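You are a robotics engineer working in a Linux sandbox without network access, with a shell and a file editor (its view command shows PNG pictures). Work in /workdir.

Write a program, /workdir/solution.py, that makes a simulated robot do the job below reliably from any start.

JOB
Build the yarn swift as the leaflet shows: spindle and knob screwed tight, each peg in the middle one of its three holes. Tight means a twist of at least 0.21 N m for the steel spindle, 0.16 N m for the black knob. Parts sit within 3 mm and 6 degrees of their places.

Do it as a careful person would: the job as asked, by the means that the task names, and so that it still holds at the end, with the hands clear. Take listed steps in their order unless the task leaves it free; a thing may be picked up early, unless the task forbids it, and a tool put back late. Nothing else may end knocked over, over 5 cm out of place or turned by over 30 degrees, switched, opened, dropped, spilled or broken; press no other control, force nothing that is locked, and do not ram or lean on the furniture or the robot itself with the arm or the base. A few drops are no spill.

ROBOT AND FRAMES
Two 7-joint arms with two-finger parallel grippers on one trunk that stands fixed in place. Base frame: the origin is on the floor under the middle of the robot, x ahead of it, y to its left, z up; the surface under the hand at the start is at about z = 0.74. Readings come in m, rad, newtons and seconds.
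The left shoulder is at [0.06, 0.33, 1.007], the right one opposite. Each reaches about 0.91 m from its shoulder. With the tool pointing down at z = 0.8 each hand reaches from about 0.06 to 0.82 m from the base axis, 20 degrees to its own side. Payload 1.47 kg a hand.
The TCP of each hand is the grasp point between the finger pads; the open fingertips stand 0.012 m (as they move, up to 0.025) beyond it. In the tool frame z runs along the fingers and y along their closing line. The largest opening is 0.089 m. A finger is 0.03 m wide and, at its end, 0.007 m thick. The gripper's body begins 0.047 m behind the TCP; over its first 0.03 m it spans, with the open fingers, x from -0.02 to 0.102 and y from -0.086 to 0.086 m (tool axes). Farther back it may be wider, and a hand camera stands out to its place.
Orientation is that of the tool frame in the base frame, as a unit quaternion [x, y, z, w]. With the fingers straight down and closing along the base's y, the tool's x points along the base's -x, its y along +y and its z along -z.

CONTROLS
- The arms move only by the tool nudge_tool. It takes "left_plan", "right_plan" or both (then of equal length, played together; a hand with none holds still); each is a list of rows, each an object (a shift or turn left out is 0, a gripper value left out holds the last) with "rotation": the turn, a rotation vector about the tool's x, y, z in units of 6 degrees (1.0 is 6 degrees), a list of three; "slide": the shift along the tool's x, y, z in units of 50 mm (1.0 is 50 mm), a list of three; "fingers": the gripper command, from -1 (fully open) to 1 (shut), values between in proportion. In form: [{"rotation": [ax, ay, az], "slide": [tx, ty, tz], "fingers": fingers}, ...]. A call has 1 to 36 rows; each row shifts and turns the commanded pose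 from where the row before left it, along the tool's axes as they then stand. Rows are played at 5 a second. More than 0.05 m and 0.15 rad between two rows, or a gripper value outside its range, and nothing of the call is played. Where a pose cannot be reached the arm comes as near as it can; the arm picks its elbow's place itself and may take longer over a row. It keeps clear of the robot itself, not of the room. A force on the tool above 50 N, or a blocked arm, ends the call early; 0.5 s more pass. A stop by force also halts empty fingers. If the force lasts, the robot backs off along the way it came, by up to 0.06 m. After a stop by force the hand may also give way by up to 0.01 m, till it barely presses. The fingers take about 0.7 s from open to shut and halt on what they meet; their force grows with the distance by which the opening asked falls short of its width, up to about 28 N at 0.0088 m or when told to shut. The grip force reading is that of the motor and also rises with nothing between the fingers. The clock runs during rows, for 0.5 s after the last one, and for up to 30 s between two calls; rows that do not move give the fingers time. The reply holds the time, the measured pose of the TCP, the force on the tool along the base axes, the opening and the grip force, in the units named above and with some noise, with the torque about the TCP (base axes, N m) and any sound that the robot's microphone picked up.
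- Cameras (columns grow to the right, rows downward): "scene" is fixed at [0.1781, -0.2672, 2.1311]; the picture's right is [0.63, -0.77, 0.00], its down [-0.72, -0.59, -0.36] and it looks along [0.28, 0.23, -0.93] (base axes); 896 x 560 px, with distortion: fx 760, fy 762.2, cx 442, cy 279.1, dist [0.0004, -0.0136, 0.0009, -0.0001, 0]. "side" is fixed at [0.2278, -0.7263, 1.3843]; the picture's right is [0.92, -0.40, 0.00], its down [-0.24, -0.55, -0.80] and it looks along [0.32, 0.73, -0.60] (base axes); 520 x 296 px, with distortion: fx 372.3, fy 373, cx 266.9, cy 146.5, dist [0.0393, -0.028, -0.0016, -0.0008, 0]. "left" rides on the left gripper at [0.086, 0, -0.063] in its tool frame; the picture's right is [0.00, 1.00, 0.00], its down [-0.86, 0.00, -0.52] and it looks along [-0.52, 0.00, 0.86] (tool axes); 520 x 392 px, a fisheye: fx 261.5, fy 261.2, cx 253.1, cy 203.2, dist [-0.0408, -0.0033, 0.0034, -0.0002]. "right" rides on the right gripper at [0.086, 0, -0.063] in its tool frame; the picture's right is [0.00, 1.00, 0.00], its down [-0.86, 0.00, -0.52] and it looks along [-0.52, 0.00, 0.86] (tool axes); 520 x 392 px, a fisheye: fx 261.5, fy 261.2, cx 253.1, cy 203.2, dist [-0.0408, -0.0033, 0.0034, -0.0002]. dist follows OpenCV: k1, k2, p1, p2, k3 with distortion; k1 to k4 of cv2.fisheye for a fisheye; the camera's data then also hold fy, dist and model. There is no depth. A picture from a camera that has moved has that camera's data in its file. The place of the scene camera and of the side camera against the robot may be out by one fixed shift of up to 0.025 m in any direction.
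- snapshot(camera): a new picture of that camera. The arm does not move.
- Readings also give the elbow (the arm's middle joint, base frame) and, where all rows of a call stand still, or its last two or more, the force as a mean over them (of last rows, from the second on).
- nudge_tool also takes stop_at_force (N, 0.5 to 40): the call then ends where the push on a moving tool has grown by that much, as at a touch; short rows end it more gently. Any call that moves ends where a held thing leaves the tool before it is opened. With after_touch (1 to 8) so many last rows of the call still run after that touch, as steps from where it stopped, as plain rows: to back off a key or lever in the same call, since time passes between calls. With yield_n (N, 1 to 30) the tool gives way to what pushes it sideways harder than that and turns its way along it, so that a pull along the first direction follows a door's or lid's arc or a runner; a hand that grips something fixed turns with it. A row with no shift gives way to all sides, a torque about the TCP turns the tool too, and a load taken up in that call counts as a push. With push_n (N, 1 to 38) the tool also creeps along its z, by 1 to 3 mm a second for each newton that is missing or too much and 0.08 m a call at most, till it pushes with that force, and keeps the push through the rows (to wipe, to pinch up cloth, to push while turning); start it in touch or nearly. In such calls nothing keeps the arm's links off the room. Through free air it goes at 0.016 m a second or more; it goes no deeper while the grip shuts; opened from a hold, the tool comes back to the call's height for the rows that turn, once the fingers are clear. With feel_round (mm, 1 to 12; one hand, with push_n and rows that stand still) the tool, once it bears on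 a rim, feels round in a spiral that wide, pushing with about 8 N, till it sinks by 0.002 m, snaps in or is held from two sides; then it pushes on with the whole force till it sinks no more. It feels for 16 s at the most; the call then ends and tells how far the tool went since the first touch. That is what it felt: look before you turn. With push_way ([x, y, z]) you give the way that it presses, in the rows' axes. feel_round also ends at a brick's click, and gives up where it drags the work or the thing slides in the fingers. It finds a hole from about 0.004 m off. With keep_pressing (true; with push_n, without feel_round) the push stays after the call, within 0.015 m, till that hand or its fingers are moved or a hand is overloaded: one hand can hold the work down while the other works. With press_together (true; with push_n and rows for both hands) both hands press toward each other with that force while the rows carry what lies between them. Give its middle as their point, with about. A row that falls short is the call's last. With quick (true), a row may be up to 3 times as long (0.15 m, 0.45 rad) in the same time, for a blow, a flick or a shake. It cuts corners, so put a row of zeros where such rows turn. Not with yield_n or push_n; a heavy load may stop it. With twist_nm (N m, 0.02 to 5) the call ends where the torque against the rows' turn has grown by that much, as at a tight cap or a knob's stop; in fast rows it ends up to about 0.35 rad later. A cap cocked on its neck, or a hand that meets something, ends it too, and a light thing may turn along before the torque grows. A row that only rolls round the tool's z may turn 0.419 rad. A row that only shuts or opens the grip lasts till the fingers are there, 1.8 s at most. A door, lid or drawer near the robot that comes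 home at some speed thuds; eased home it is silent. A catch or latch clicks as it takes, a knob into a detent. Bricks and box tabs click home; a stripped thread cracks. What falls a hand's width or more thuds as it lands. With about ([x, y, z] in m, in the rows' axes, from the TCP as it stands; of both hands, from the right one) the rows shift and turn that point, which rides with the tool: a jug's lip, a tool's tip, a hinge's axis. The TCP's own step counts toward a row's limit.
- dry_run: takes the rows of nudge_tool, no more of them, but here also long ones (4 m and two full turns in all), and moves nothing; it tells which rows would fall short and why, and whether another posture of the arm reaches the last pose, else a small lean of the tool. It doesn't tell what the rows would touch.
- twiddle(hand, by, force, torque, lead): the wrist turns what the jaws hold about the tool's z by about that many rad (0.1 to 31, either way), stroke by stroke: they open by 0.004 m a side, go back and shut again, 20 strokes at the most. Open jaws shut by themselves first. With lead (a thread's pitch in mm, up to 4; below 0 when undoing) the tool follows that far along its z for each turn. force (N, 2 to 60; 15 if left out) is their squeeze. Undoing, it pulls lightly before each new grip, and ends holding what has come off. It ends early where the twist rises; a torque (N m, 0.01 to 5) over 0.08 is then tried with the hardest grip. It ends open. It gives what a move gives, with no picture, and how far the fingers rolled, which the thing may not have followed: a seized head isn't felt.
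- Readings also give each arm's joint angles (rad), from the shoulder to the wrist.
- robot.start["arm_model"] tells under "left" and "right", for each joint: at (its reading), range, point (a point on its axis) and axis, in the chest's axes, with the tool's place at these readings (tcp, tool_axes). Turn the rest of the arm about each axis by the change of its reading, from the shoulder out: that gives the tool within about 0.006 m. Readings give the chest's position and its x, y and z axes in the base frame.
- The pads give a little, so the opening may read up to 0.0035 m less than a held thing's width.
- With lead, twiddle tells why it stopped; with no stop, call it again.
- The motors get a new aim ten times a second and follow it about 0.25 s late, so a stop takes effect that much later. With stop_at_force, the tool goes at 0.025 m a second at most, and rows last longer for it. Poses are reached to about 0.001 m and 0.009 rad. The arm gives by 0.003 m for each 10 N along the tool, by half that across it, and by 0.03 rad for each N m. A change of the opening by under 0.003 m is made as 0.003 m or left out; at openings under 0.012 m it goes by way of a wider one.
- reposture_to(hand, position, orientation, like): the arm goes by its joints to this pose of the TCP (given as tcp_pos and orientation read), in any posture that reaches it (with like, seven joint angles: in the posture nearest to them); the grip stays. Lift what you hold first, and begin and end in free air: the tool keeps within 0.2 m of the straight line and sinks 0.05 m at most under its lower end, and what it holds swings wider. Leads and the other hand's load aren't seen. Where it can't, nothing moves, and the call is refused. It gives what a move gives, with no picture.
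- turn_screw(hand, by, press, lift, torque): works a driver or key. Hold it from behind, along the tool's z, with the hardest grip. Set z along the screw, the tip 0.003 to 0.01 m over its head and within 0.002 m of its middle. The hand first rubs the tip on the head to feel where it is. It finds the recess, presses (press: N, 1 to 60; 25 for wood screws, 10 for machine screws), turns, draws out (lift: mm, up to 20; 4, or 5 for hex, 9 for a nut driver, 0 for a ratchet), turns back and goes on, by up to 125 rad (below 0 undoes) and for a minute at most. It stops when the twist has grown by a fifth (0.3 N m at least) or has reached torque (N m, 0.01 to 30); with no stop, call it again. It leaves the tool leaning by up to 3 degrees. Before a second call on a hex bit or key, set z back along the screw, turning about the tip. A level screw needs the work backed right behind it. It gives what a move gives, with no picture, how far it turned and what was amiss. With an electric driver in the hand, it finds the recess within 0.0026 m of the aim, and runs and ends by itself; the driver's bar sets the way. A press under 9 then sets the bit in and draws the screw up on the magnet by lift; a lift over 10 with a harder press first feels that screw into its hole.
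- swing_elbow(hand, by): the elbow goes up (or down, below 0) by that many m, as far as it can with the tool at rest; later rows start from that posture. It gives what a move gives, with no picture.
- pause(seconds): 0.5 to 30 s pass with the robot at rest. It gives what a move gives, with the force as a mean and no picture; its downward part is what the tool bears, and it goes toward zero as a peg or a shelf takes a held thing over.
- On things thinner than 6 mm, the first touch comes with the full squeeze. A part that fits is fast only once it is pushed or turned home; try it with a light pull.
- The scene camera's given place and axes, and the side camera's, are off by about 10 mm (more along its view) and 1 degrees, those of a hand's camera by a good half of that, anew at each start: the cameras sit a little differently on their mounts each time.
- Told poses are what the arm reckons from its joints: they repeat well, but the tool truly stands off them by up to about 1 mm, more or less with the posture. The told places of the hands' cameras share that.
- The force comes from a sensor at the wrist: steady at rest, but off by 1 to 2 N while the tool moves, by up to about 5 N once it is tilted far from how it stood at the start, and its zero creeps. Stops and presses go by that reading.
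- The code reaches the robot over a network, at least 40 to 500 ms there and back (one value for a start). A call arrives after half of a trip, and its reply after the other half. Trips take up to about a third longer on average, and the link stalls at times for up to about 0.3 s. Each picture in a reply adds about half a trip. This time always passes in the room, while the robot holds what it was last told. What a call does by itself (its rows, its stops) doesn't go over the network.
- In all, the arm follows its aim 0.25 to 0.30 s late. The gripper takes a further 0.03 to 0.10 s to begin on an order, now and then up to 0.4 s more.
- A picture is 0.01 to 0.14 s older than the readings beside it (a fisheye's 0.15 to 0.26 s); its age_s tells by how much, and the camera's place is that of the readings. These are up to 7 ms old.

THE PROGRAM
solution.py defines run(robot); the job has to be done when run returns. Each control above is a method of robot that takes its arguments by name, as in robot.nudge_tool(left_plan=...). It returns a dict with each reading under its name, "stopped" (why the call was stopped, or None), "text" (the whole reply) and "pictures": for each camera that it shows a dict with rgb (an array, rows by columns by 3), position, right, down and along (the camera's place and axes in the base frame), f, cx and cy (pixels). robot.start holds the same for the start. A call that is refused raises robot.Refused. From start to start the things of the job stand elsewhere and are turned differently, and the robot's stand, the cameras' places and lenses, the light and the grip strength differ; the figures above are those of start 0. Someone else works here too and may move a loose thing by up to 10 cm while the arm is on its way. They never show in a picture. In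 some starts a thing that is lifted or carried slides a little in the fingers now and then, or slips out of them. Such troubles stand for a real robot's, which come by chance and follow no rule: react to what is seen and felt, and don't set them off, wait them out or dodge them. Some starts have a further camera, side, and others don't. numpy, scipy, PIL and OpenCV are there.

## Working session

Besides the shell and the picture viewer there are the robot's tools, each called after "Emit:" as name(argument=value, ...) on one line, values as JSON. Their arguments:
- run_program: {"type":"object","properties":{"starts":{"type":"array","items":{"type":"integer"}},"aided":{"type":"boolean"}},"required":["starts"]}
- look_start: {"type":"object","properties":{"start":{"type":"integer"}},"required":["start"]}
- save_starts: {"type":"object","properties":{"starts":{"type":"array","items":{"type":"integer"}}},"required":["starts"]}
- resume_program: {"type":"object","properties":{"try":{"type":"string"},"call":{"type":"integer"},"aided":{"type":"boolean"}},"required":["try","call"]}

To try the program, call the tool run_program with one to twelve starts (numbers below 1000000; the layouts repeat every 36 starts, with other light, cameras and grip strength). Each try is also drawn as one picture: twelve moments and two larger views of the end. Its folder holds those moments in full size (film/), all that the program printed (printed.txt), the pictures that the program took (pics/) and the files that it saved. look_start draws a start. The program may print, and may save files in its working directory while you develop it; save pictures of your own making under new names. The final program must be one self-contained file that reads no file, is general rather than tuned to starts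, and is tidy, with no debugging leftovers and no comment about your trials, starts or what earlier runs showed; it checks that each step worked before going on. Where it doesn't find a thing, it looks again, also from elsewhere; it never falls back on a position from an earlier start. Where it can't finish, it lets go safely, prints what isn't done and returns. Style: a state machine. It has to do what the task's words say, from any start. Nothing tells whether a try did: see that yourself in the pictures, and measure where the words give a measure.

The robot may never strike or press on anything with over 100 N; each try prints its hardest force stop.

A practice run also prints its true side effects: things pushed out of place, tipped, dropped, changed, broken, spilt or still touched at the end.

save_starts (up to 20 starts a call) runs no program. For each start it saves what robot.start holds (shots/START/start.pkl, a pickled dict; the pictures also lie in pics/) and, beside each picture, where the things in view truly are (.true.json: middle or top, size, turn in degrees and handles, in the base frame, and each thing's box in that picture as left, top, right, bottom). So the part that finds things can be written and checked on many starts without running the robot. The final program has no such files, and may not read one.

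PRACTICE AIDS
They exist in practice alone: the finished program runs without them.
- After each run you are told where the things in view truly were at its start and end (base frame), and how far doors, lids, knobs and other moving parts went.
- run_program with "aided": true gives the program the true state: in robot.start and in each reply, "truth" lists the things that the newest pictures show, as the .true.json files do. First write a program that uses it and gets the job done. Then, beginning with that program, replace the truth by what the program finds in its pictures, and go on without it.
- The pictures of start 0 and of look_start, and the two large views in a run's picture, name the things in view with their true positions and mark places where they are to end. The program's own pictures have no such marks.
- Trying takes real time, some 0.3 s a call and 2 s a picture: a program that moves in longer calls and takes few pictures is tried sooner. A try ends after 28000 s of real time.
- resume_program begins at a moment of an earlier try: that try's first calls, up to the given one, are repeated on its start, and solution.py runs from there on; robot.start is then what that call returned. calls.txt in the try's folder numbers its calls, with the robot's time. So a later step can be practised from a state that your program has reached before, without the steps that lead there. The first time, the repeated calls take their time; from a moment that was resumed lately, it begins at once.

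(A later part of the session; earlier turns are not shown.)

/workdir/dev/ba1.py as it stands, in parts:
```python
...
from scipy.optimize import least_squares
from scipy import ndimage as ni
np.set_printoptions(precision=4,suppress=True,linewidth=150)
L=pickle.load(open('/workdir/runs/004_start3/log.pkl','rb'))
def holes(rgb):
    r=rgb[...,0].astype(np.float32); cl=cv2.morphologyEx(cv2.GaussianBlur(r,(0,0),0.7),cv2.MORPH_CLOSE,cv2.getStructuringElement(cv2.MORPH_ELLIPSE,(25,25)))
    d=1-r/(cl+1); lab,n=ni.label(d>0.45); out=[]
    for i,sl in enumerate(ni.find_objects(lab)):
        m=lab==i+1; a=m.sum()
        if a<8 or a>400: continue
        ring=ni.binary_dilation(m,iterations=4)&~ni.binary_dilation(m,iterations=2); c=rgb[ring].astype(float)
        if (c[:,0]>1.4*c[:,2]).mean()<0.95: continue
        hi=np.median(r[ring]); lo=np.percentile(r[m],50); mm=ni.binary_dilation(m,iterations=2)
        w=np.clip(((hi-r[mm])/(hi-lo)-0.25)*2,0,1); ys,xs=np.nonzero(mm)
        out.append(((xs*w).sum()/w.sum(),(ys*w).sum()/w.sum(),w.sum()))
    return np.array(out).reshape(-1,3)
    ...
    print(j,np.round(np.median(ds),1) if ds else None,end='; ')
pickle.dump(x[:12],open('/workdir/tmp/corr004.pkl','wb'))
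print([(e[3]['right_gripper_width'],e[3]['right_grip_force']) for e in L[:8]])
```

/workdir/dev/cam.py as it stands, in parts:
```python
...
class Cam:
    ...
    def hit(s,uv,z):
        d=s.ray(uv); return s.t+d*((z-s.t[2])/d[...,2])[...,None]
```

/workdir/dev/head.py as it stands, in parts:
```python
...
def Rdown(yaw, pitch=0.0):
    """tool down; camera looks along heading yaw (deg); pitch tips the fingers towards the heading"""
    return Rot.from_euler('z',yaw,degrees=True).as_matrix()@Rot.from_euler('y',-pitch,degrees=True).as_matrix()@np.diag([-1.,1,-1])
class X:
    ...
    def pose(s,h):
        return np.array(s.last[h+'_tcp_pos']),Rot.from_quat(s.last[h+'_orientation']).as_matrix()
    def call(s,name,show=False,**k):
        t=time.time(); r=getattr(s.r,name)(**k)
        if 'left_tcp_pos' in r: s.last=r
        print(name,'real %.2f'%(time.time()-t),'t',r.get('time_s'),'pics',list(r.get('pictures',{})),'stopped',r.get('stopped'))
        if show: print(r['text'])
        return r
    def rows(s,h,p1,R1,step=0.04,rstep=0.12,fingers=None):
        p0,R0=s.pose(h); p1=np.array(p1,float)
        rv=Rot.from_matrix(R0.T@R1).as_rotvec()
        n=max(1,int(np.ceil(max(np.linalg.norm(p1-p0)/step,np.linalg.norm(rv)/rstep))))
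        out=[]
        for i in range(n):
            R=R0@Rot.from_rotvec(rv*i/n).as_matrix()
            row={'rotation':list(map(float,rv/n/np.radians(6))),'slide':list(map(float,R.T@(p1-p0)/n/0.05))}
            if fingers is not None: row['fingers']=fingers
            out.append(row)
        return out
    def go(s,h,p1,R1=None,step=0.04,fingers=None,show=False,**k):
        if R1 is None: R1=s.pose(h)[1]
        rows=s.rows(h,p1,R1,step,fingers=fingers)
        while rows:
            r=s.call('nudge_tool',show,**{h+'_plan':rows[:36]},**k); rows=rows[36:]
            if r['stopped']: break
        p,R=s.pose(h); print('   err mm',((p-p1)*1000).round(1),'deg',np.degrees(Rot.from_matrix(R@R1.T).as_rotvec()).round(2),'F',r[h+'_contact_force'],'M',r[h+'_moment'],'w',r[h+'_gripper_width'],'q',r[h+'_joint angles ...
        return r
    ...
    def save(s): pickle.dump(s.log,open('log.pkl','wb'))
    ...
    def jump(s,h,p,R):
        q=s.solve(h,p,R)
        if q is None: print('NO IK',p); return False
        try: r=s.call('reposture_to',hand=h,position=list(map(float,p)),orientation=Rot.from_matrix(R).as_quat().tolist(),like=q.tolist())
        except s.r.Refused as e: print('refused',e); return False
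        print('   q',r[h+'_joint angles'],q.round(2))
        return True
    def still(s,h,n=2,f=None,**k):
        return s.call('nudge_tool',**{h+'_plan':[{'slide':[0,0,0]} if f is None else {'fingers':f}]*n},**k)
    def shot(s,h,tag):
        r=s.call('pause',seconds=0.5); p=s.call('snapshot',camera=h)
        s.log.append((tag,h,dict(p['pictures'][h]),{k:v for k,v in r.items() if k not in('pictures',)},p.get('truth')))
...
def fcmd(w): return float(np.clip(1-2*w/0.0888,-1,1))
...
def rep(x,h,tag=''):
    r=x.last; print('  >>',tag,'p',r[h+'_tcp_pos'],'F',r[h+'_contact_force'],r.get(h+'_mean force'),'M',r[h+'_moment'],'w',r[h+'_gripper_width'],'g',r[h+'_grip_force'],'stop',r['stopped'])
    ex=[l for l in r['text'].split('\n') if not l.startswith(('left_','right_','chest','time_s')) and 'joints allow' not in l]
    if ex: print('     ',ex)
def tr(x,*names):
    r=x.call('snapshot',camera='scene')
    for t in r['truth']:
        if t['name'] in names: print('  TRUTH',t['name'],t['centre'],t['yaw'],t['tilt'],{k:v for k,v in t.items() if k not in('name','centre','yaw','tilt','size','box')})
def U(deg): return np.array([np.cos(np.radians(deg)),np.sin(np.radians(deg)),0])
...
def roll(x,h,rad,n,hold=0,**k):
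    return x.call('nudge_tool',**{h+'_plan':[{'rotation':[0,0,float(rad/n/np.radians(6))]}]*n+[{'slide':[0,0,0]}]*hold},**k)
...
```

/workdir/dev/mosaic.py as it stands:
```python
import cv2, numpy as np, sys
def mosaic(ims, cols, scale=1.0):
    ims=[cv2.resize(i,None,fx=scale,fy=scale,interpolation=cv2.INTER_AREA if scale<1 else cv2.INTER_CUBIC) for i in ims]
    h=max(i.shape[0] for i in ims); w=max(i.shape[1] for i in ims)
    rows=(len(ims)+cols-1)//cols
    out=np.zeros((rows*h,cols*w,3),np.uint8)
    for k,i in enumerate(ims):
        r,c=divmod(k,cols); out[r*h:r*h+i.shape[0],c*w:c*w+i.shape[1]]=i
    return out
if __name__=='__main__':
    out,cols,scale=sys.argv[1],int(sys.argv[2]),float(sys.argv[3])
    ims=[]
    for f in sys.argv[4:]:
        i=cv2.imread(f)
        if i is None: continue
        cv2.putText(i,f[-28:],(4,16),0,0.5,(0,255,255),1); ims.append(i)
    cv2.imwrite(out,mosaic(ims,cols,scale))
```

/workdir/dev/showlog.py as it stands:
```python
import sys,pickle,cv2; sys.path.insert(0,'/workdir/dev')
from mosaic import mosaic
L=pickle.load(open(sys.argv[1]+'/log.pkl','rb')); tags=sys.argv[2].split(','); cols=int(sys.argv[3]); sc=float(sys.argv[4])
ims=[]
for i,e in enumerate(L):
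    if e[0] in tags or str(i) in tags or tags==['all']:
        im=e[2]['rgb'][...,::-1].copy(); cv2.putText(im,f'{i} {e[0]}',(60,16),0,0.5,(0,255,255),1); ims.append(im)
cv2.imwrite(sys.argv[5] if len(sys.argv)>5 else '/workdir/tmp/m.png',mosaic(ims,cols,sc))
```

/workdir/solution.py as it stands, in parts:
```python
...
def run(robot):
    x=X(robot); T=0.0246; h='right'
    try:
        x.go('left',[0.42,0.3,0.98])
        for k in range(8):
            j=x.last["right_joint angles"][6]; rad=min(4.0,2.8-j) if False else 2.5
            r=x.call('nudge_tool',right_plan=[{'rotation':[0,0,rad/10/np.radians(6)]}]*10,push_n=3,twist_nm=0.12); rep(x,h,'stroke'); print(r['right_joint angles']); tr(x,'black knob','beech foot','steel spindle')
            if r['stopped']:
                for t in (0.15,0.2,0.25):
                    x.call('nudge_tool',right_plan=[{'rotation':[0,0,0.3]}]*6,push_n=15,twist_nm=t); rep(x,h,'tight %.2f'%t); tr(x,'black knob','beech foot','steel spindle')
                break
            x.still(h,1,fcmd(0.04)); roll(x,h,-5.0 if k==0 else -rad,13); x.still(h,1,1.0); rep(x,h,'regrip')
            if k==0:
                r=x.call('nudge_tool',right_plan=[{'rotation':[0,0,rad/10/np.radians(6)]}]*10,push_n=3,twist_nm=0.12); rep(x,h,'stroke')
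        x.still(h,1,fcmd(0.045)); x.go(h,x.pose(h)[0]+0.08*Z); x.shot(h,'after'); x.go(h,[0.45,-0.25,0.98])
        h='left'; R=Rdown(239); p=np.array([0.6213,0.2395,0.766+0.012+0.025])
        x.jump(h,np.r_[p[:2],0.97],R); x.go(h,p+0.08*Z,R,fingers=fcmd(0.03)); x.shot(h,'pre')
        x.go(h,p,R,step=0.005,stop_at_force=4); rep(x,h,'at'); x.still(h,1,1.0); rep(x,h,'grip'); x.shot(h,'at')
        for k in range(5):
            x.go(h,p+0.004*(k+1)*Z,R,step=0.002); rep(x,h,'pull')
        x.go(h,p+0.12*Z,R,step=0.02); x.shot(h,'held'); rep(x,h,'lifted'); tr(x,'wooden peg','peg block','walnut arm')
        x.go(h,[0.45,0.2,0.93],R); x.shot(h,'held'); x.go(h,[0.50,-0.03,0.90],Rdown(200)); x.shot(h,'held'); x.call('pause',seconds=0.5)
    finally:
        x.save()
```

View /workdir/tmp/m1.png

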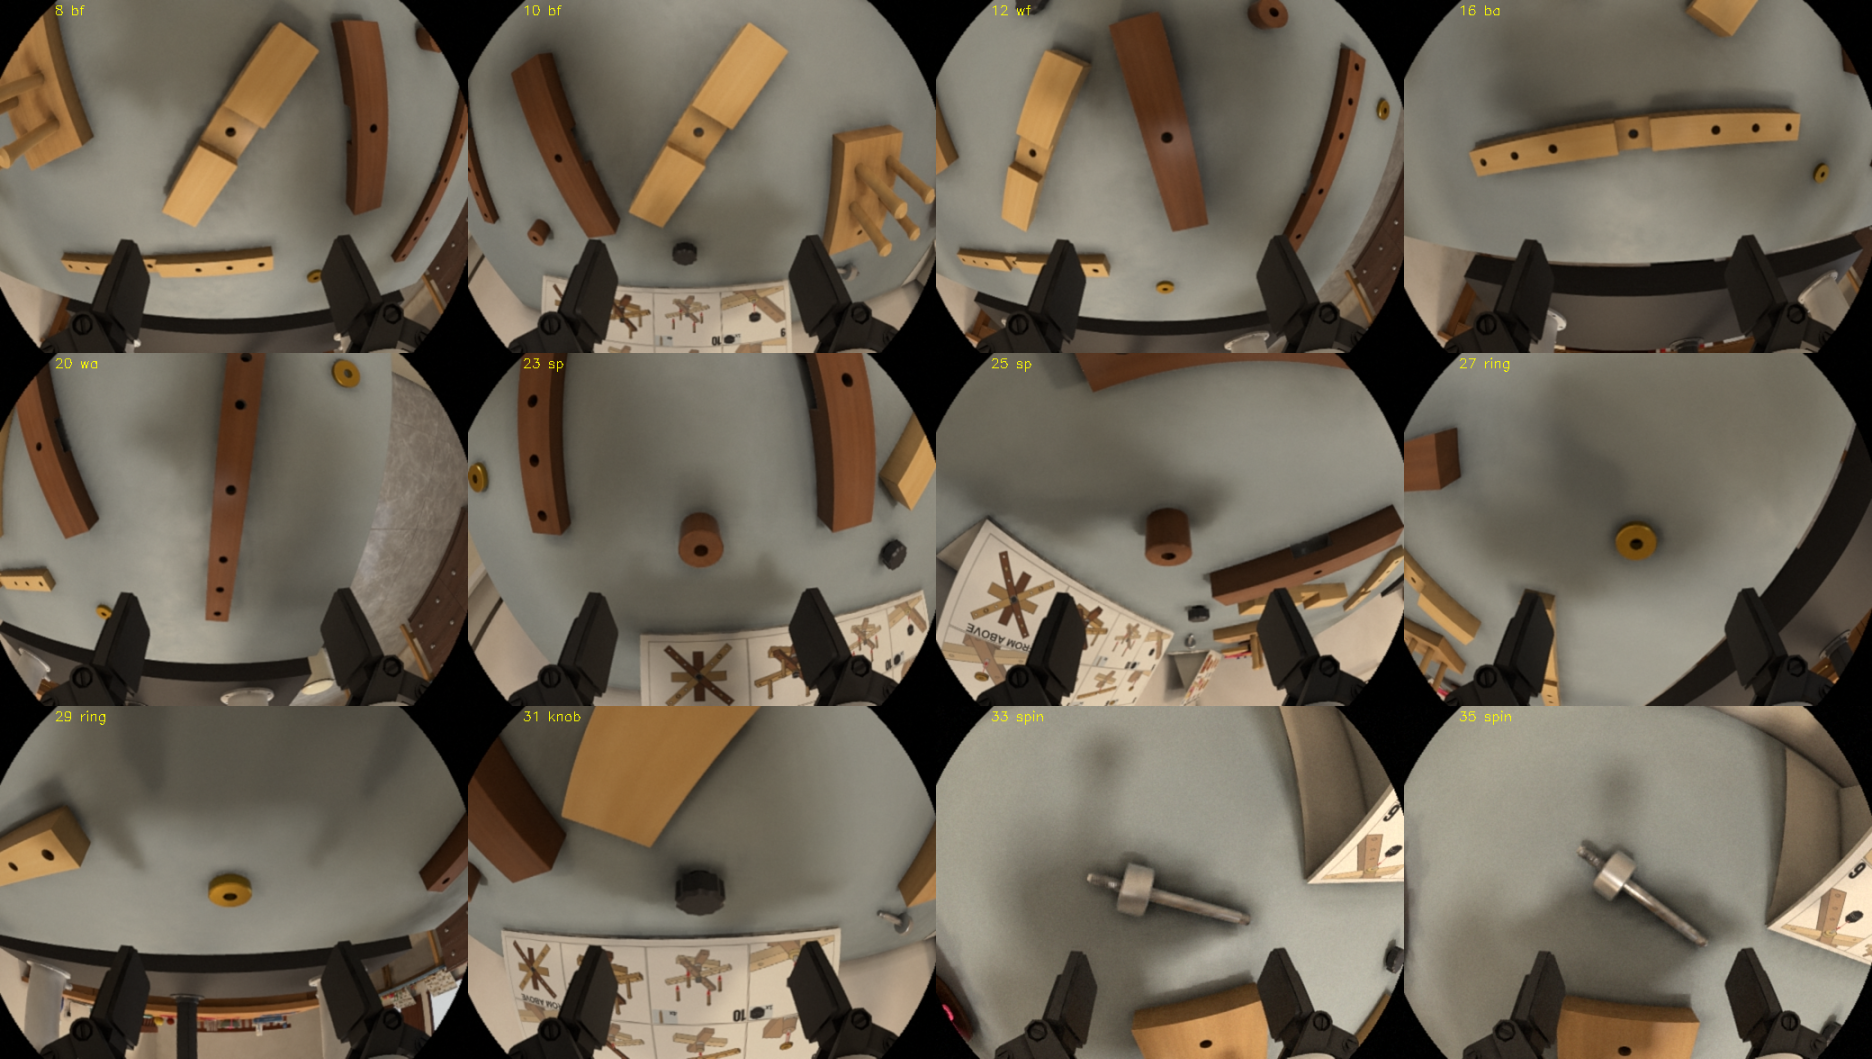

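View /workdir/tmp/m2.png

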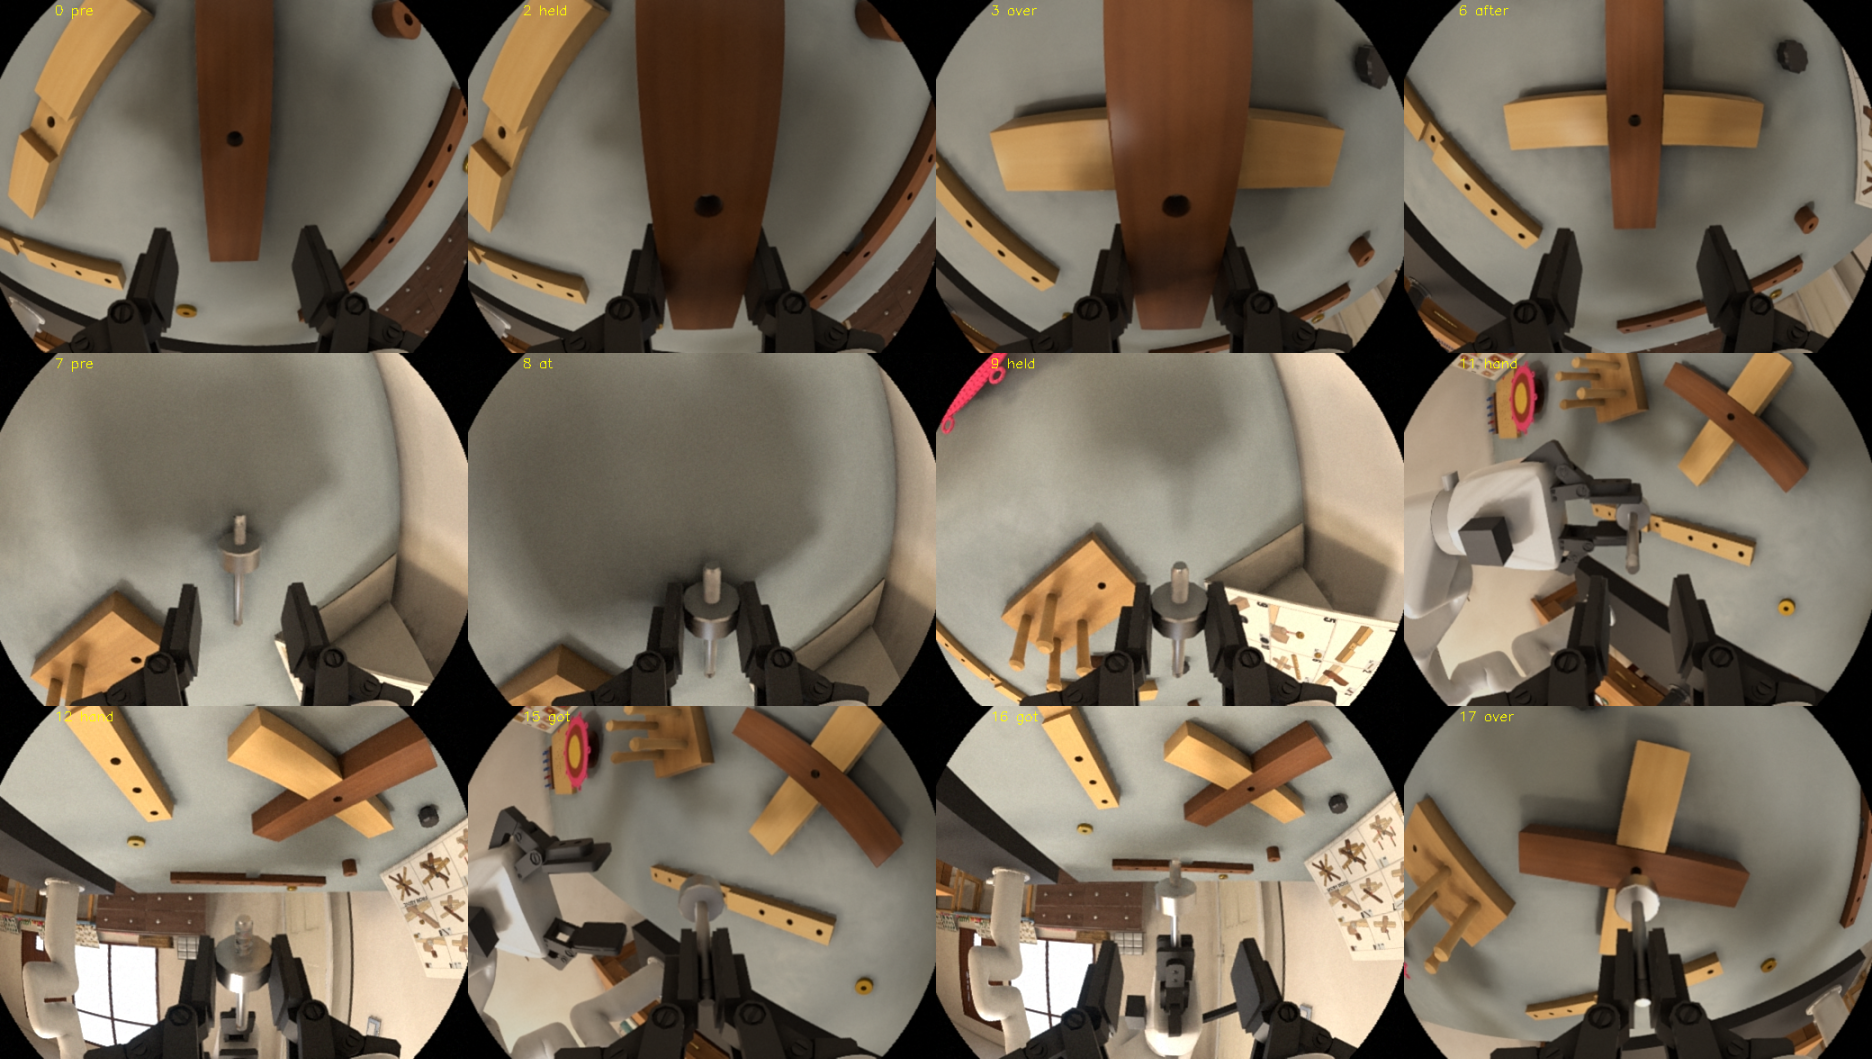

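View /workdir/tmp/m3.png

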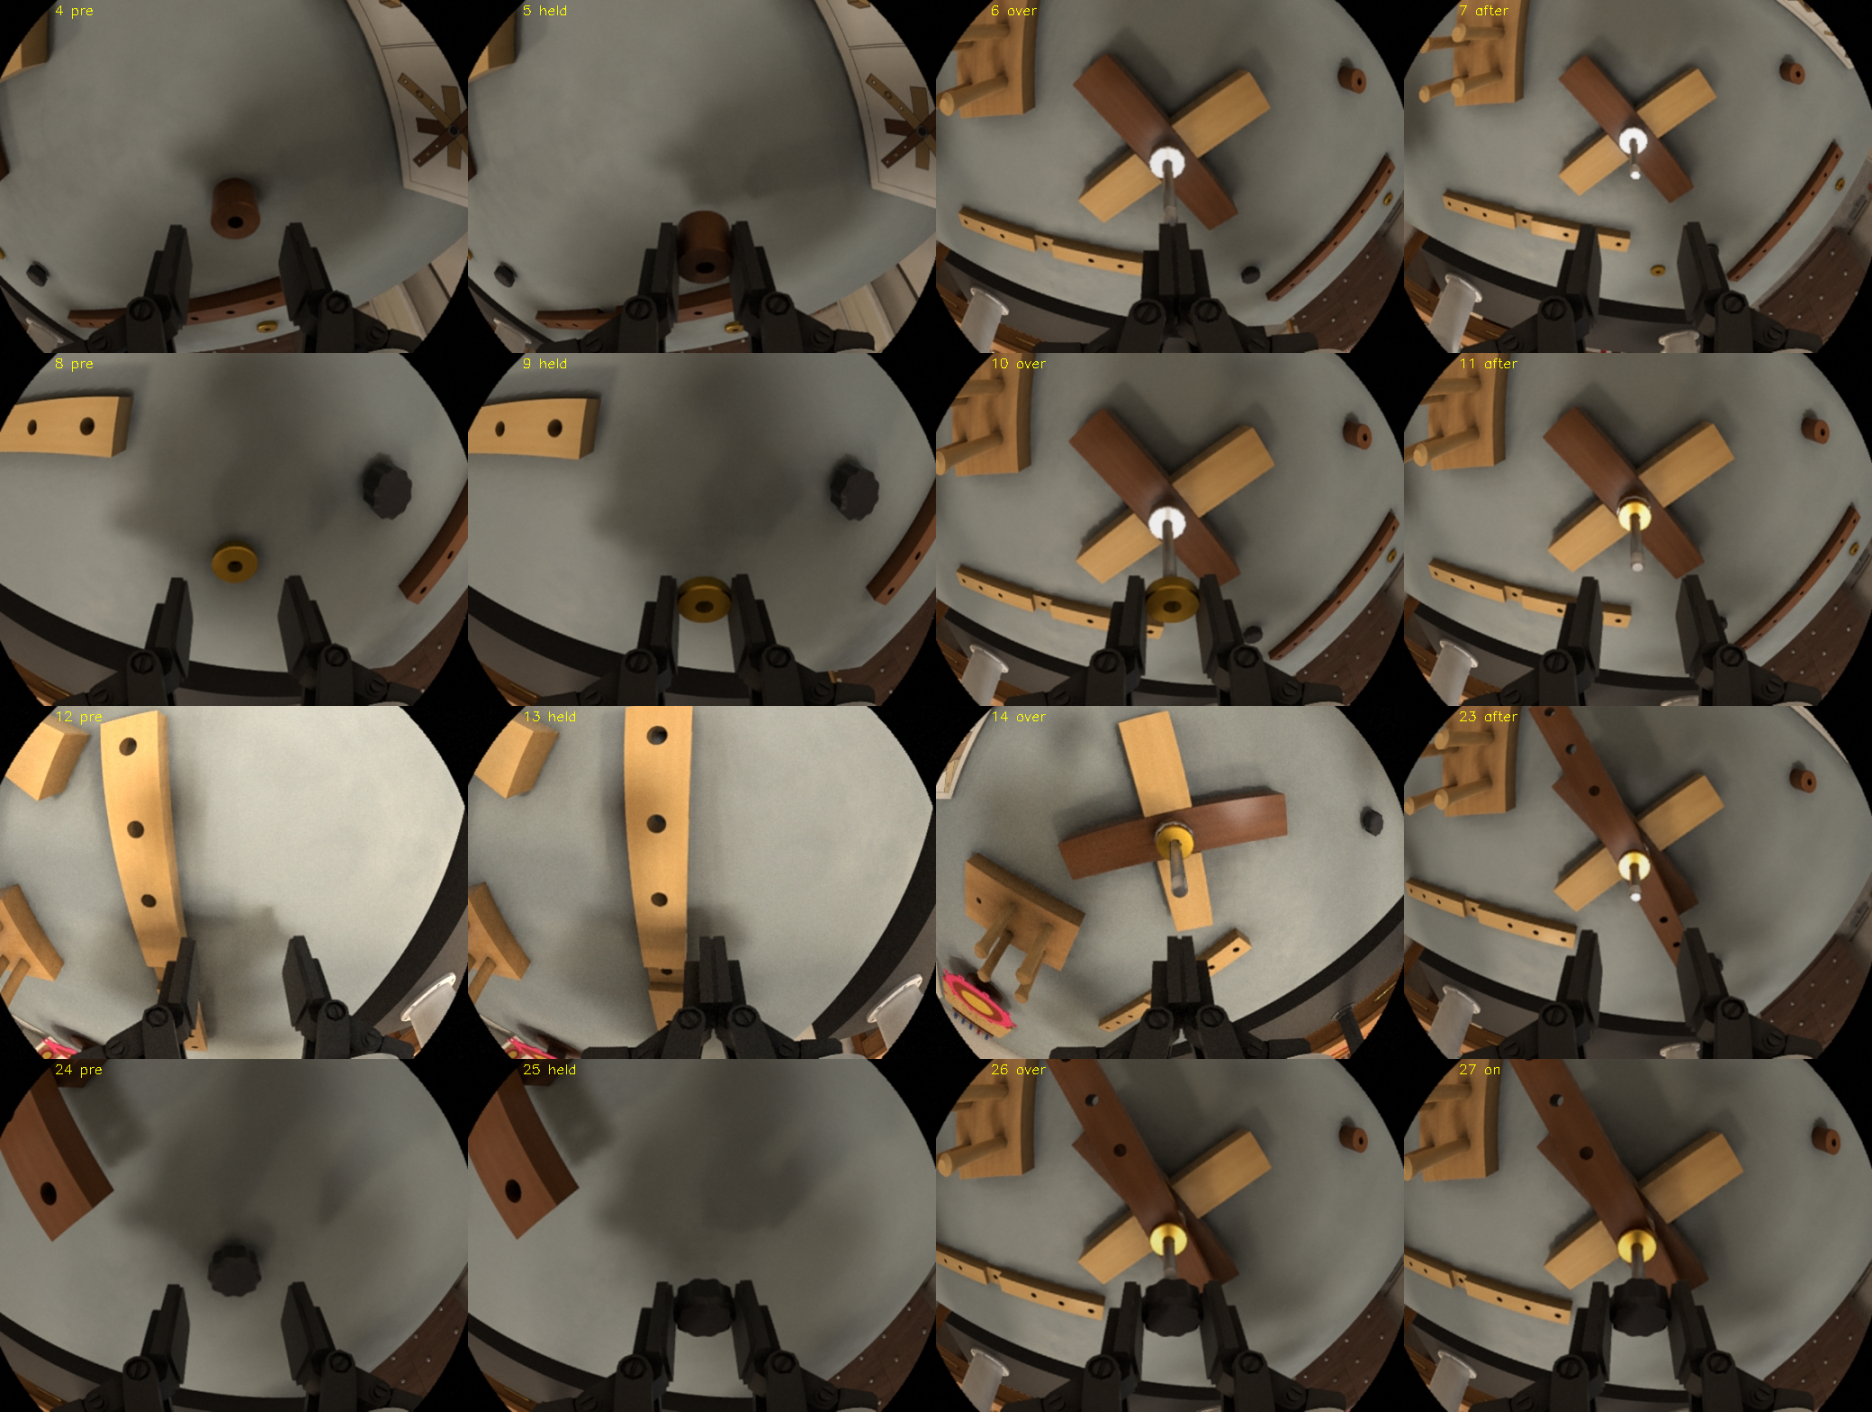

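```bash
cd /workdir && python - <<'E'
import pickle,numpy as np
c=pickle.load(open('tmp/corr004.pkl','rb')); print(c.round(6).tolist())
src=open('dev/head.py').read()+'\n'+open('dev/cam.py').read()+'\nfrom scipy import ndimage as ni\n'
b=open('dev/ba1.py').read(); src+=b[b.index('def holes'):b.index('M=[]')]
src+='CORR={"right":np.array(%s),"left":np.array(%s)}\n'%(c[:6].round(6).tolist(),c[6:].round(6).tolist())
open('dev/head2.py','w').write(src)
E
cat > dev/expB.py <<'E'
def seeholes(x,h,z,tag):
    x.shot(h,tag); c=Cam(x.log[-1][2],CORR[h]); H=holes(c.rgb); return c.hit(H[:,:2],z)
def run(robot):
    x=X(robot); h='left'; C=np.array([0.6066,0.0224,0])
    try:
        # tool z of the pin tip: tips 12 above the shoulder, pin 15
        pin=0.025+0.012+0.015
        R=Rdown(200); P=seeholes(x,h,0.834,'h'); r=np.linalg.norm(P[:,:2]-C[:2],axis=1); print(P.round(4),r.round(4))
        g=C+0.11*U(134); R=Rdown(220)
        x.go(h,[0.50,-0.03,0.94]); x.go(h,np.r_[g[:2],0.94],R); x.go(h,np.r_[g[:2],0.834+pin+0.03],R)
        P=seeholes(x,h,0.834,'h'); r=np.linalg.norm(P[:,:2]-C[:2],axis=1); print(P.round(4),r.round(4))
        k=np.linalg.norm(P[:,:2]-g[:2],axis=1).argmin(); g=P[k]; u=(g-C)*[1,1,0]; u/=np.linalg.norm(u); v=np.cross(Z,u)
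        for name,off in (('0',0*u),('r1',0.001*u),('r2',0.002*u),('r-2',-0.002*u),('r3',0.003*u),('t1.5',0.0015*v),('t3',0.003*v)):
            if name[0]=='t' or name=='r2':
                x.go(h,g+Z*(pin+0.03),R); P=seeholes(x,h,0.834,'h'); k=np.linalg.norm(P[:,:2]-g[:2],axis=1).argmin(); print('hole moved',((P[k]-g)*1000).round(2)); g=P[k]
            p=g+off+Z*pin
            x.go(h,p+0.004*Z,R,step=0.01); x.still(h); x.go(h,p+0.004*Z,R); x.still(h); rep(x,h,'over')
            x.go(h,p-0.019*Z,R,step=0.002,stop_at_force=3); rep(x,h,'RESULT %s depth %.1f'%(name,(p[2]-x.pose(h)[0][2])*1000)); x.shot(h,name)
            x.go(h,p+0.004*Z,R,step=0.003); rep(x,h,'out')
        x.go(h,g+Z*(pin+0.03),R); P=seeholes(x,h,0.834,'h'); k=np.linalg.norm(P[:,:2]-g[:2],axis=1).argmin(); print('hole moved',((P[k]-g)*1000).round(2)); g=P[k]; p=g+Z*pin
        x.go(h,p+0.004*Z,R,step=0.01); x.still(h); x.go(h,p+0.004*Z,R); x.go(h,p-0.019*Z,R,step=0.002,stop_at_force=3); rep(x,h,'RESULT final depth %.1f'%((p[2]-x.pose(h)[0][2])*1000))
        x.still(h,1,fcmd(0.03)); x.go(h,x.pose(h)[0]+0.1*Z,R,step=0.02); x.shot(h,'after'); tr(x,'wooden peg','beech arm','beech foot')
        x.go(h,[0.42,0.3,0.98])
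        h='right'; T=0.0246; R=Rdown(180); p=np.r_[C[:2],0.846+0.008+T]
        x.jump(h,np.r_[C[:2],0.98],Rdown(100)); R=x.pose(h)[1]; x.go(h,p,R,step=0.01,fingers=fcmd(0.045)); x.still(h); x.go(h,p,R); x.still(h,1,1.0); rep(x,h,'grip')
        for k in range(6):
            r=x.call('nudge_tool',right_plan=[{'rotation':[0,0,2.5/10/np.radians(6)]}]*10,twist_nm=0.1); rep(x,h,'RESULT stroke'); print(r['right_joint angles']); tr(x,'black knob','beech foot','steel spindle')
            if r['stopped']:
                for t in range(8):
                    x.call('nudge_tool',right_plan=[{'rotation':[0,0,0.4]}]*2+[{'slide':[0,0,0]}]*2); rep(x,h,'RESULT tight'); print(x.last['right_joint angles'][6]); tr(x,'black knob','beech foot')
                break
            x.still(h,1,fcmd(0.04)); roll(x,h,-2.5,8); x.still(h,1,1.0); rep(x,h,'regrip')
        x.shot(h,'end')
    finally:
        x.save()
E
cat dev/head2.py dev/expB.py > solution.py
```

```text
[-0.004185, -0.001395, 0.005505, 0.003649, 0.008452, 0.012137, -0.006648, -0.006568, -0.001297, -0.001712, -0.00458, 0.006896]
```

Emit:
resume_program(try="010_start3", call=334, aided=true)

```text
start 3: the program ran to its end; ended at 691 s after 122 calls; force stops 0; side effects: sw knob is still touched; sw peg0 is still touched; picture: runs/011_start3/film.png
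truly, at the start (base frame, m): beech foot middle [0.607, 0.022, 0.753], turned 148.0 degrees; walnut foot middle [0.621, -0.109, 0.753], turned 14.0 degrees; beech arm middle [0.423, 0.133, 0.749], turned -83.0 degrees; walnut arm middle [0.56, -0.288, 0.749], turned 174.0 degrees; wooden spacer middle [0.733, -0.193, 0.753], turned 168.0 degrees; brass bearing ring middle [0.671, -0.389, 0.744], turned 9.0 degrees; brass bearing ring middle [0.383, -0.108, 0.744], turned -80.0 degrees; wooden peg middle [0.621, 0.239, 0.798], turned 104.0 degrees; wooden peg middle [0.633, 0.191, 0.798], turned 104.0 degrees; wooden peg middle [0.67, 0.251, 0.798], turned 104.0 degrees; wooden peg middle [0.682, 0.202, 0.798], turned 104.0 degrees; steel spindle middle [0.833, 0.262, 0.751], turned -58.0 degrees; black knob middle [0.758, 0.006, 0.75], turned -108.0 degrees; starched round mat middle [0.675, 0.57, 0.788], turned -79.0 degrees; drying stand middle [0.675, 0.57, 0.763], turned 90.0 degrees
truly, at the end (base frame, m): beech foot middle [0.605, 0.023, 0.753], turned 109.0 degrees; walnut foot middle [0.606, 0.023, 0.753], turned 19.0 degrees; beech arm middle [0.605, 0.023, 0.825], turned -85.0 degrees; walnut arm middle [0.65, -0.254, 0.749], turned 173.0 degrees; wooden spacer middle [0.605, 0.022, 0.795], turned 87.0 degrees; brass bearing ring middle [0.605, 0.023, 0.829], turned -44.0 degrees; brass bearing ring middle [0.605, 0.022, 0.812], turned -123.0 degrees; wooden peg middle [0.425, 0.291, 0.961], turned 85.0 degrees; wooden peg middle [0.633, 0.191, 0.798], turned 104.0 degrees; wooden peg middle [0.67, 0.251, 0.798], turned 104.0 degrees; wooden peg middle [0.681, 0.202, 0.798], turned 104.0 degrees; steel spindle middle [0.605, 0.023, 0.799], turned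 -175.0 degrees; black knob middle [0.605, 0.023, 0.854], turned -49.0 degrees; peg block middle [0.676, 0.227, 0.753], turned -76.0 degrees; leaflet middle [0.944, -0.042, 0.873], turned -89.0 degrees; starched round mat middle [0.675, 0.57, 0.788], turned -79.0 degrees
] M [-0.03, 0.01, 0.0] w 0.03 g 27.8 stop None
nudge_tool real 7.69 t 671.3 pics [] stopped None
  >> RESULT stroke p [0.6062, 0.0223, 0.8784] F [-0.6, -0.3, 0.3] None M [0.1, -0.02, -0.03] w 0.03 g 28.1 stop None
[1.257, 1.433, -1.721, 1.199, 1.494, 1.761, 3.058]
snapshot real 1.03 t None pics ['scene'] stopped None
  TRUTH beech foot [0.604, 0.021, 0.753] 117.0 0 {'foot_top_z': [0.74, 0.766]}
  TRUTH steel spindle [0.604, 0.022, 0.799] -167.0 0 {'foot_top_z': [0.745, 0.853]}
  TRUTH black knob [0.604, 0.022, 0.855] -122.0 0 {'foot_top_z': [0.845, 0.865]}
nudge_tool real 1.83 t 672.4 pics [] stopped None
nudge_tool real 2.72 t 674.6 pics [] stopped None
nudge_tool real 1.95 t 675.6 pics [] stopped None
  >> regrip p [0.6064, 0.0221, 0.8786] F [0.1, -0.4, 0.7] [0.04, -0.27, 0.52] M [-0.03, 0.02, 0.0] w 0.03 g 28.1 stop None
nudge_tool real 9.28 t 678.6 pics [] stopped None
  >> RESULT stroke p [0.6064, 0.0228, 0.8782] F [-0.3, 0.7, 0.3] None M [0.21, 0.04, 0.01] w 0.03 g 27.8 stop None
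[1.253, 1.438, -1.728, 1.197, 1.504, 1.768, 3.06]
snapshot real 0.92 t None pics ['scene'] stopped None
  TRUTH beech foot [0.608, 0.023, 0.753] 112.0 0 {'foot_top_z': [0.74, 0.766]}
  TRUTH steel spindle [0.608, 0.023, 0.799] -172.0 0 {'foot_top_z': [0.745, 0.853]}
  TRUTH black knob [0.608, 0.023, 0.854] 94.0 0 {'foot_top_z': [0.844, 0.864]}
nudge_tool real 1.73 t 679.7 pics [] stopped None
nudge_tool real 2.66 t 681.9 pics [] stopped None
nudge_tool real 1.83 t 682.9 pics [] stopped None
  >> regrip p [0.6064, 0.0227, 0.8788] F [0.3, 0.1, 0.5] [0.27, 0.1, 0.5] M [0.01, 0.02, 0.0] w 0.03 g 27.6 stop None
nudge_tool real 9.55 t 685.9 pics [] stopped None
  >> RESULT stroke p [0.6064, 0.0226, 0.8783] F [-0.2, -0.3, 0.4] None M [0.08, 0.05, 0.01] w 0.03 g 27.4 stop None
[1.258, 1.426, -1.71, 1.203, 1.485, 1.752, 3.058]
snapshot real 1.03 t None pics ['scene'] stopped None
  TRUTH beech foot [0.605, 0.022, 0.753] 108.0 0 {'foot_top_z': [0.74, 0.766]}
  TRUTH steel spindle [0.605, 0.022, 0.799] -175.0 0 {'foot_top_z': [0.745, 0.853]}
  TRUTH black knob [0.605, 0.022, 0.854] -49.0 0 {'foot_top_z': [0.844, 0.864]}
nudge_tool real 1.87 t 687.0 pics [] stopped None
nudge_tool real 2.78 t 689.2 pics [] stopped None
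nudge_tool real 1.80 t 690.2 pics [] stopped None
  >> regrip p [0.6064, 0.0224, 0.8789] F [-0.1, -0.7, 0.6] [-0.06, -0.42, 0.53] M [0.02, 0.0, 0.0] w 0.03 g 27.6 stop None
pause real 2.39 t 691.2 pics [] stopped None
snapshot real 0.61 t None pics ['right'] stopped None
```

```bash
cd /workdir && grep -E "RESULT|hole moved|TRUTH|^\[|over|out |grip" runs/011_start3/printed.txt | cut -c1-230 | head -90; python dev/showlog.py runs/011_start3 all 5 0.7
```

```text
[[ 0.5854  0.0164  0.834 ]
[[ 0.7202 -0.1064  0.834 ]
  >> over p [0.5301, 0.1011, 0.8898] F [-1.2, 1.5, 0.9] [-1.14, 1.45, 0.93] M [0.08, 0.09, -0.03] w 0.0136 g 28.3 stop None
  >> RESULT 0 depth 1.1 p [0.5298, 0.1, 0.8849] F [-0.1, 0.3, 1.4] None M [0.01, 0.05, -0.04] w 0.0136 g 27.5 stop stopped in row 6 (left hand): the force on the tool changed by as much as was asked; the commanded pose now lies on
  >> out p [0.5288, 0.1015, 0.8896] F [1.4, -1.2, 0.3] None M [-0.08, -0.06, -0.03] w 0.0136 g 27.6 stop None
  >> over p [0.529, 0.102, 0.8907] F [1.0, -0.6, 0.3] [1.06, -0.68, 0.27] M [-0.04, 0.0, -0.03] w 0.0136 g 27.2 stop None
  >> RESULT r1 depth 2.2 p [0.5297, 0.1016, 0.8838] F [0.6, -0.2, 1.5] None M [-0.03, 0.02, -0.04] w 0.0136 g 28.3 stop stopped in row 6 (left hand): the force on the tool changed by as much as was asked; the commanded pose now li
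  >> out p [0.5288, 0.102, 0.8903] F [1.1, -0.8, 0.2] None M [-0.06, -0.02, -0.04] w 0.0136 g 27.8 stop None
hole moved [-9.24 -6.71  0.  ]
  >> over p [0.5188, 0.096, 0.8896] F [-0.6, 0.8, 1.6] [-0.54, 0.76, 1.62] M [0.03, 0.08, -0.03] w 0.0136 g 28.2 stop None
  >> RESULT r2 depth -2.4 p [0.5192, 0.096, 0.8884] F [-0.2, 0.4, 2.4] None M [0.04, 0.08, -0.03] w 0.0136 g 28.1 stop stopped in row 4 (left hand): the force on the tool changed by as much as was asked; the commanded pose now lie
  >> out p [0.5187, 0.0953, 0.8897] F [-0.4, 0.5, 1.4] None M [0.06, 0.08, -0.03] w 0.0136 g 27.9 stop None
  >> over p [0.5227, 0.0924, 0.8898] F [0.1, 0.2, 1.6] [-0.11, 0.4, 1.93] M [-0.01, 0.02, -0.03] w 0.0136 g 28.1 stop None
  >> RESULT r-2 depth -3.3 p [0.5229, 0.0925, 0.8893] F [-0.2, 0.3, 2.3] None M [0.02, 0.04, -0.03] w 0.0136 g 28.0 stop stopped in row 4 (left hand): the force on the tool changed by as much as was asked; the commanded pose now l
  >> out p [0.5211, 0.0933, 0.8898] F [0.3, -0.2, 1.4] None M [-0.02, 0.01, -0.03] w 0.0136 g 27.8 stop None
  >> over p [0.5184, 0.0961, 0.8895] F [0.3, 0.0, 1.4] [0.33, 0.06, 1.5] M [0.01, 0.06, -0.03] w 0.0136 g 28.2 stop None
  >> RESULT r3 depth -2.3 p [0.5184, 0.0962, 0.8883] F [0.1, 0.3, 2.4] None M [0.02, 0.07, -0.03] w 0.0136 g 28.1 stop stopped in row 4 (left hand): the force on the tool changed by as much as was asked; the commanded pose now lie
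  >> out p [0.517, 0.096, 0.8894] F [0.6, -0.2, 0.9] None M [-0.01, 0.04, -0.02] w 0.0136 g 28.2 stop None
hole moved [4.42 6.93 0.  ]
  >> over p [0.5239, 0.1006, 0.8903] F [-0.3, 0.5, 1.4] [-0.3, 0.51, 1.4] M [0.04, 0.05, -0.03] w 0.0136 g 28.1 stop None
  >> RESULT t1.5 depth -3.0 p [0.5236, 0.0999, 0.889] F [-0.2, 0.5, 2.3] None M [0.01, 0.07, -0.03] w 0.0136 g 27.9 stop stopped in row 4 (left hand): the force on the tool changed by as much as was asked; the commanded pose now l
  >> out p [0.5236, 0.0999, 0.8895] F [0.2, 0.1, 1.7] None M [-0.02, 0.02, -0.02] w 0.0136 g 28.1 stop None
hole moved [1.95 1.97 0.  ]
  >> over p [0.525, 0.1016, 0.8898] F [0.0, 0.1, 1.6] [0.04, 0.14, 1.6] M [0.01, 0.01, -0.03] w 0.0136 g 28.1 stop None
  >> RESULT t3 depth -2.7 p [0.525, 0.1015, 0.8887] F [-0.1, 0.2, 2.5] None M [0.01, 0.02, -0.03] w 0.0136 g 27.8 stop stopped in row 4 (left hand): the force on the tool changed by as much as was asked; the commanded pose now lie
  >> out p [0.524, 0.1004, 0.8899] F [0.1, 0.1, 1.3] None M [0.0, 0.01, -0.03] w 0.0136 g 27.6 stop None
hole moved [-1.1 -0.6  0. ]
  >> RESULT final depth 1.4 p [0.5257, 0.1025, 0.8846] F [0.1, -0.1, 1.1] None M [0.01, -0.02, -0.03] w 0.0136 g 27.5 stop stopped in row 5 (left hand): the force on the tool changed by as much as was asked; the commanded pose now
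  TRUTH beech foot [0.604, 0.025, 0.753] 148.0 0 {'foot_top_z': [0.74, 0.766]}
  TRUTH beech arm [0.604, 0.025, 0.825] -44.0 0 {'foot_top_z': [0.816, 0.834]}
  TRUTH wooden peg [0.529, 0.095, 0.964] 85.0 1 {'foot_top_z': [0.917, 1.011]}
  TRUTH wooden peg [0.633, 0.191, 0.798] 104.0 0 {'foot_top_z': [0.751, 0.845]}
  TRUTH wooden peg [0.67, 0.251, 0.798] 104.0 0 {'foot_top_z': [0.751, 0.845]}
  TRUTH wooden peg [0.681, 0.202, 0.798] 104.0 0 {'foot_top_z': [0.751, 0.845]}
  >> grip p [0.6066, 0.0218, 0.8781] F [-0.1, 0.2, 0.2] [0.0, 0.04, 0.33] M [-0.02, 0.01, 0.0] w 0.03 g 27.9 stop None
  >> RESULT stroke p [0.6061, 0.0221, 0.8776] F [0.0, 0.4, -1.9] None M [0.04, 0.03, 0.0] w 0.03 g 27.7 stop None
      ['right hand out of reach, approached as far as the arm can: row 7 (row 7: joint 7 at its end (1 is at the shoulder); short by 0.0 m and 0.122 rad)']
[1.262, 1.422, -1.705, 1.204, 1.478, 1.749, 3.06]
  TRUTH beech foot [0.61, 0.022, 0.753] 137.0 0 {'foot_top_z': [0.74, 0.766]}
  TRUTH steel spindle [0.61, 0.022, 0.799] -147.0 0 {'foot_top_z': [0.745, 0.853]}
  TRUTH black knob [0.61, 0.022, 0.856] -52.0 0 {'foot_top_z': [0.846, 0.866]}
  >> regrip p [0.6067, 0.0226, 0.8781] F [0.1, 0.4, 1.1] [0.2, 0.17, 0.79] M [0.01, 0.01, -0.01] w 0.03 g 28.0 stop None
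  >> RESULT stroke p [0.606, 0.0229, 0.8776] F [0.3, -0.4, -1.9] None M [0.04, -0.02, -0.02] w 0.03 g 28.5 stop None
[1.26, 1.422, -1.705, 1.203, 1.478, 1.749, 3.063]
  TRUTH beech foot [0.603, 0.022, 0.753] 131.0 0 {'foot_top_z': [0.74, 0.767]}
  TRUTH steel spindle [0.603, 0.022, 0.799] -152.0 0 {'foot_top_z': [0.745, 0.853]}
  TRUTH black knob [0.603, 0.022, 0.856] 164.0 0 {'foot_top_z': [0.846, 0.866]}
  >> regrip p [0.6067, 0.0223, 0.8787] F [0.2, -0.6, 0.6] [0.21, -0.28, 0.33] M [0.0, 0.04, -0.01] w 0.03 g 28.5 stop None
  >> RESULT stroke p [0.6065, 0.0221, 0.8782] F [0.8, -1.7, 0.5] None M [-0.07, 0.02, -0.01] w 0.03 g 28.5 stop None
[1.257, 1.435, -1.723, 1.201, 1.497, 1.763, 3.058]
  TRUTH beech foot [0.609, 0.022, 0.753] 123.0 0 {'foot_top_z': [0.74, 0.766]}
  TRUTH steel spindle [0.609, 0.022, 0.799] -160.0 0 {'foot_top_z': [0.745, 0.853]}
  TRUTH black knob [0.609, 0.023, 0.855] 21.0 0 {'foot_top_z': [0.845, 0.865]}
  >> regrip p [0.6063, 0.0226, 0.8788] F [0.3, 0.6, 1.0] [0.34, 0.45, 0.65] M [-0.03, 0.01, 0.0] w 0.03 g 27.8 stop None
  >> RESULT stroke p [0.6062, 0.0223, 0.8784] F [-0.6, -0.3, 0.3] None M [0.1, -0.02, -0.03] w 0.03 g 28.1 stop None
[1.257, 1.433, -1.721, 1.199, 1.494, 1.761, 3.058]
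  TRUTH beech foot [0.604, 0.021, 0.753] 117.0 0 {'foot_top_z': [0.74, 0.766]}
  TRUTH steel spindle [0.604, 0.022, 0.799] -167.0 0 {'foot_top_z': [0.745, 0.853]}
  TRUTH black knob [0.604, 0.022, 0.855] -122.0 0 {'foot_top_z': [0.845, 0.865]}
  >> regrip p [0.6064, 0.0221, 0.8786] F [0.1, -0.4, 0.7] [0.04, -0.27, 0.52] M [-0.03, 0.02, 0.0] w 0.03 g 28.1 stop None
  >> RESULT stroke p [0.6064, 0.0228, 0.8782] F [-0.3, 0.7, 0.3] None M [0.21, 0.04, 0.01] w 0.03 g 27.8 stop None
[1.253, 1.438, -1.728, 1.197, 1.504, 1.768, 3.06]
  TRUTH beech foot [0.608, 0.023, 0.753] 112.0 0 {'foot_top_z': [0.74, 0.766]}
  TRUTH steel spindle [0.608, 0.023, 0.799] -172.0 0 {'foot_top_z': [0.745, 0.853]}
  TRUTH black knob [0.608, 0.023, 0.854] 94.0 0 {'foot_top_z': [0.844, 0.864]}
  >> regrip p [0.6064, 0.0227, 0.8788] F [0.3, 0.1, 0.5] [0.27, 0.1, 0.5] M [0.01, 0.02, 0.0] w 0.03 g 27.6 stop None
  >> RESULT stroke p [0.6064, 0.0226, 0.8783] F [-0.2, -0.3, 0.4] None M [0.08, 0.05, 0.01] w 0.03 g 27.4 stop None
[1.258, 1.426, -1.71, 1.203, 1.485, 1.752, 3.058]
  TRUTH beech foot [0.605, 0.022, 0.753] 108.0 0 {'foot_top_z': [0.74, 0.766]}
  TRUTH steel spindle [0.605, 0.022, 0.799] -175.0 0 {'foot_top_z': [0.745, 0.853]}
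  TRUTH black knob [0.605, 0.022, 0.854] -49.0 0 {'foot_top_z': [0.844, 0.864]}
  >> regrip p [0.6064, 0.0224, 0.8789] F [-0.1, -0.7, 0.6] [-0.06, -0.42, 0.53] M [0.02, 0.0, 0.0] w 0.03 g 27.6 stop None
```

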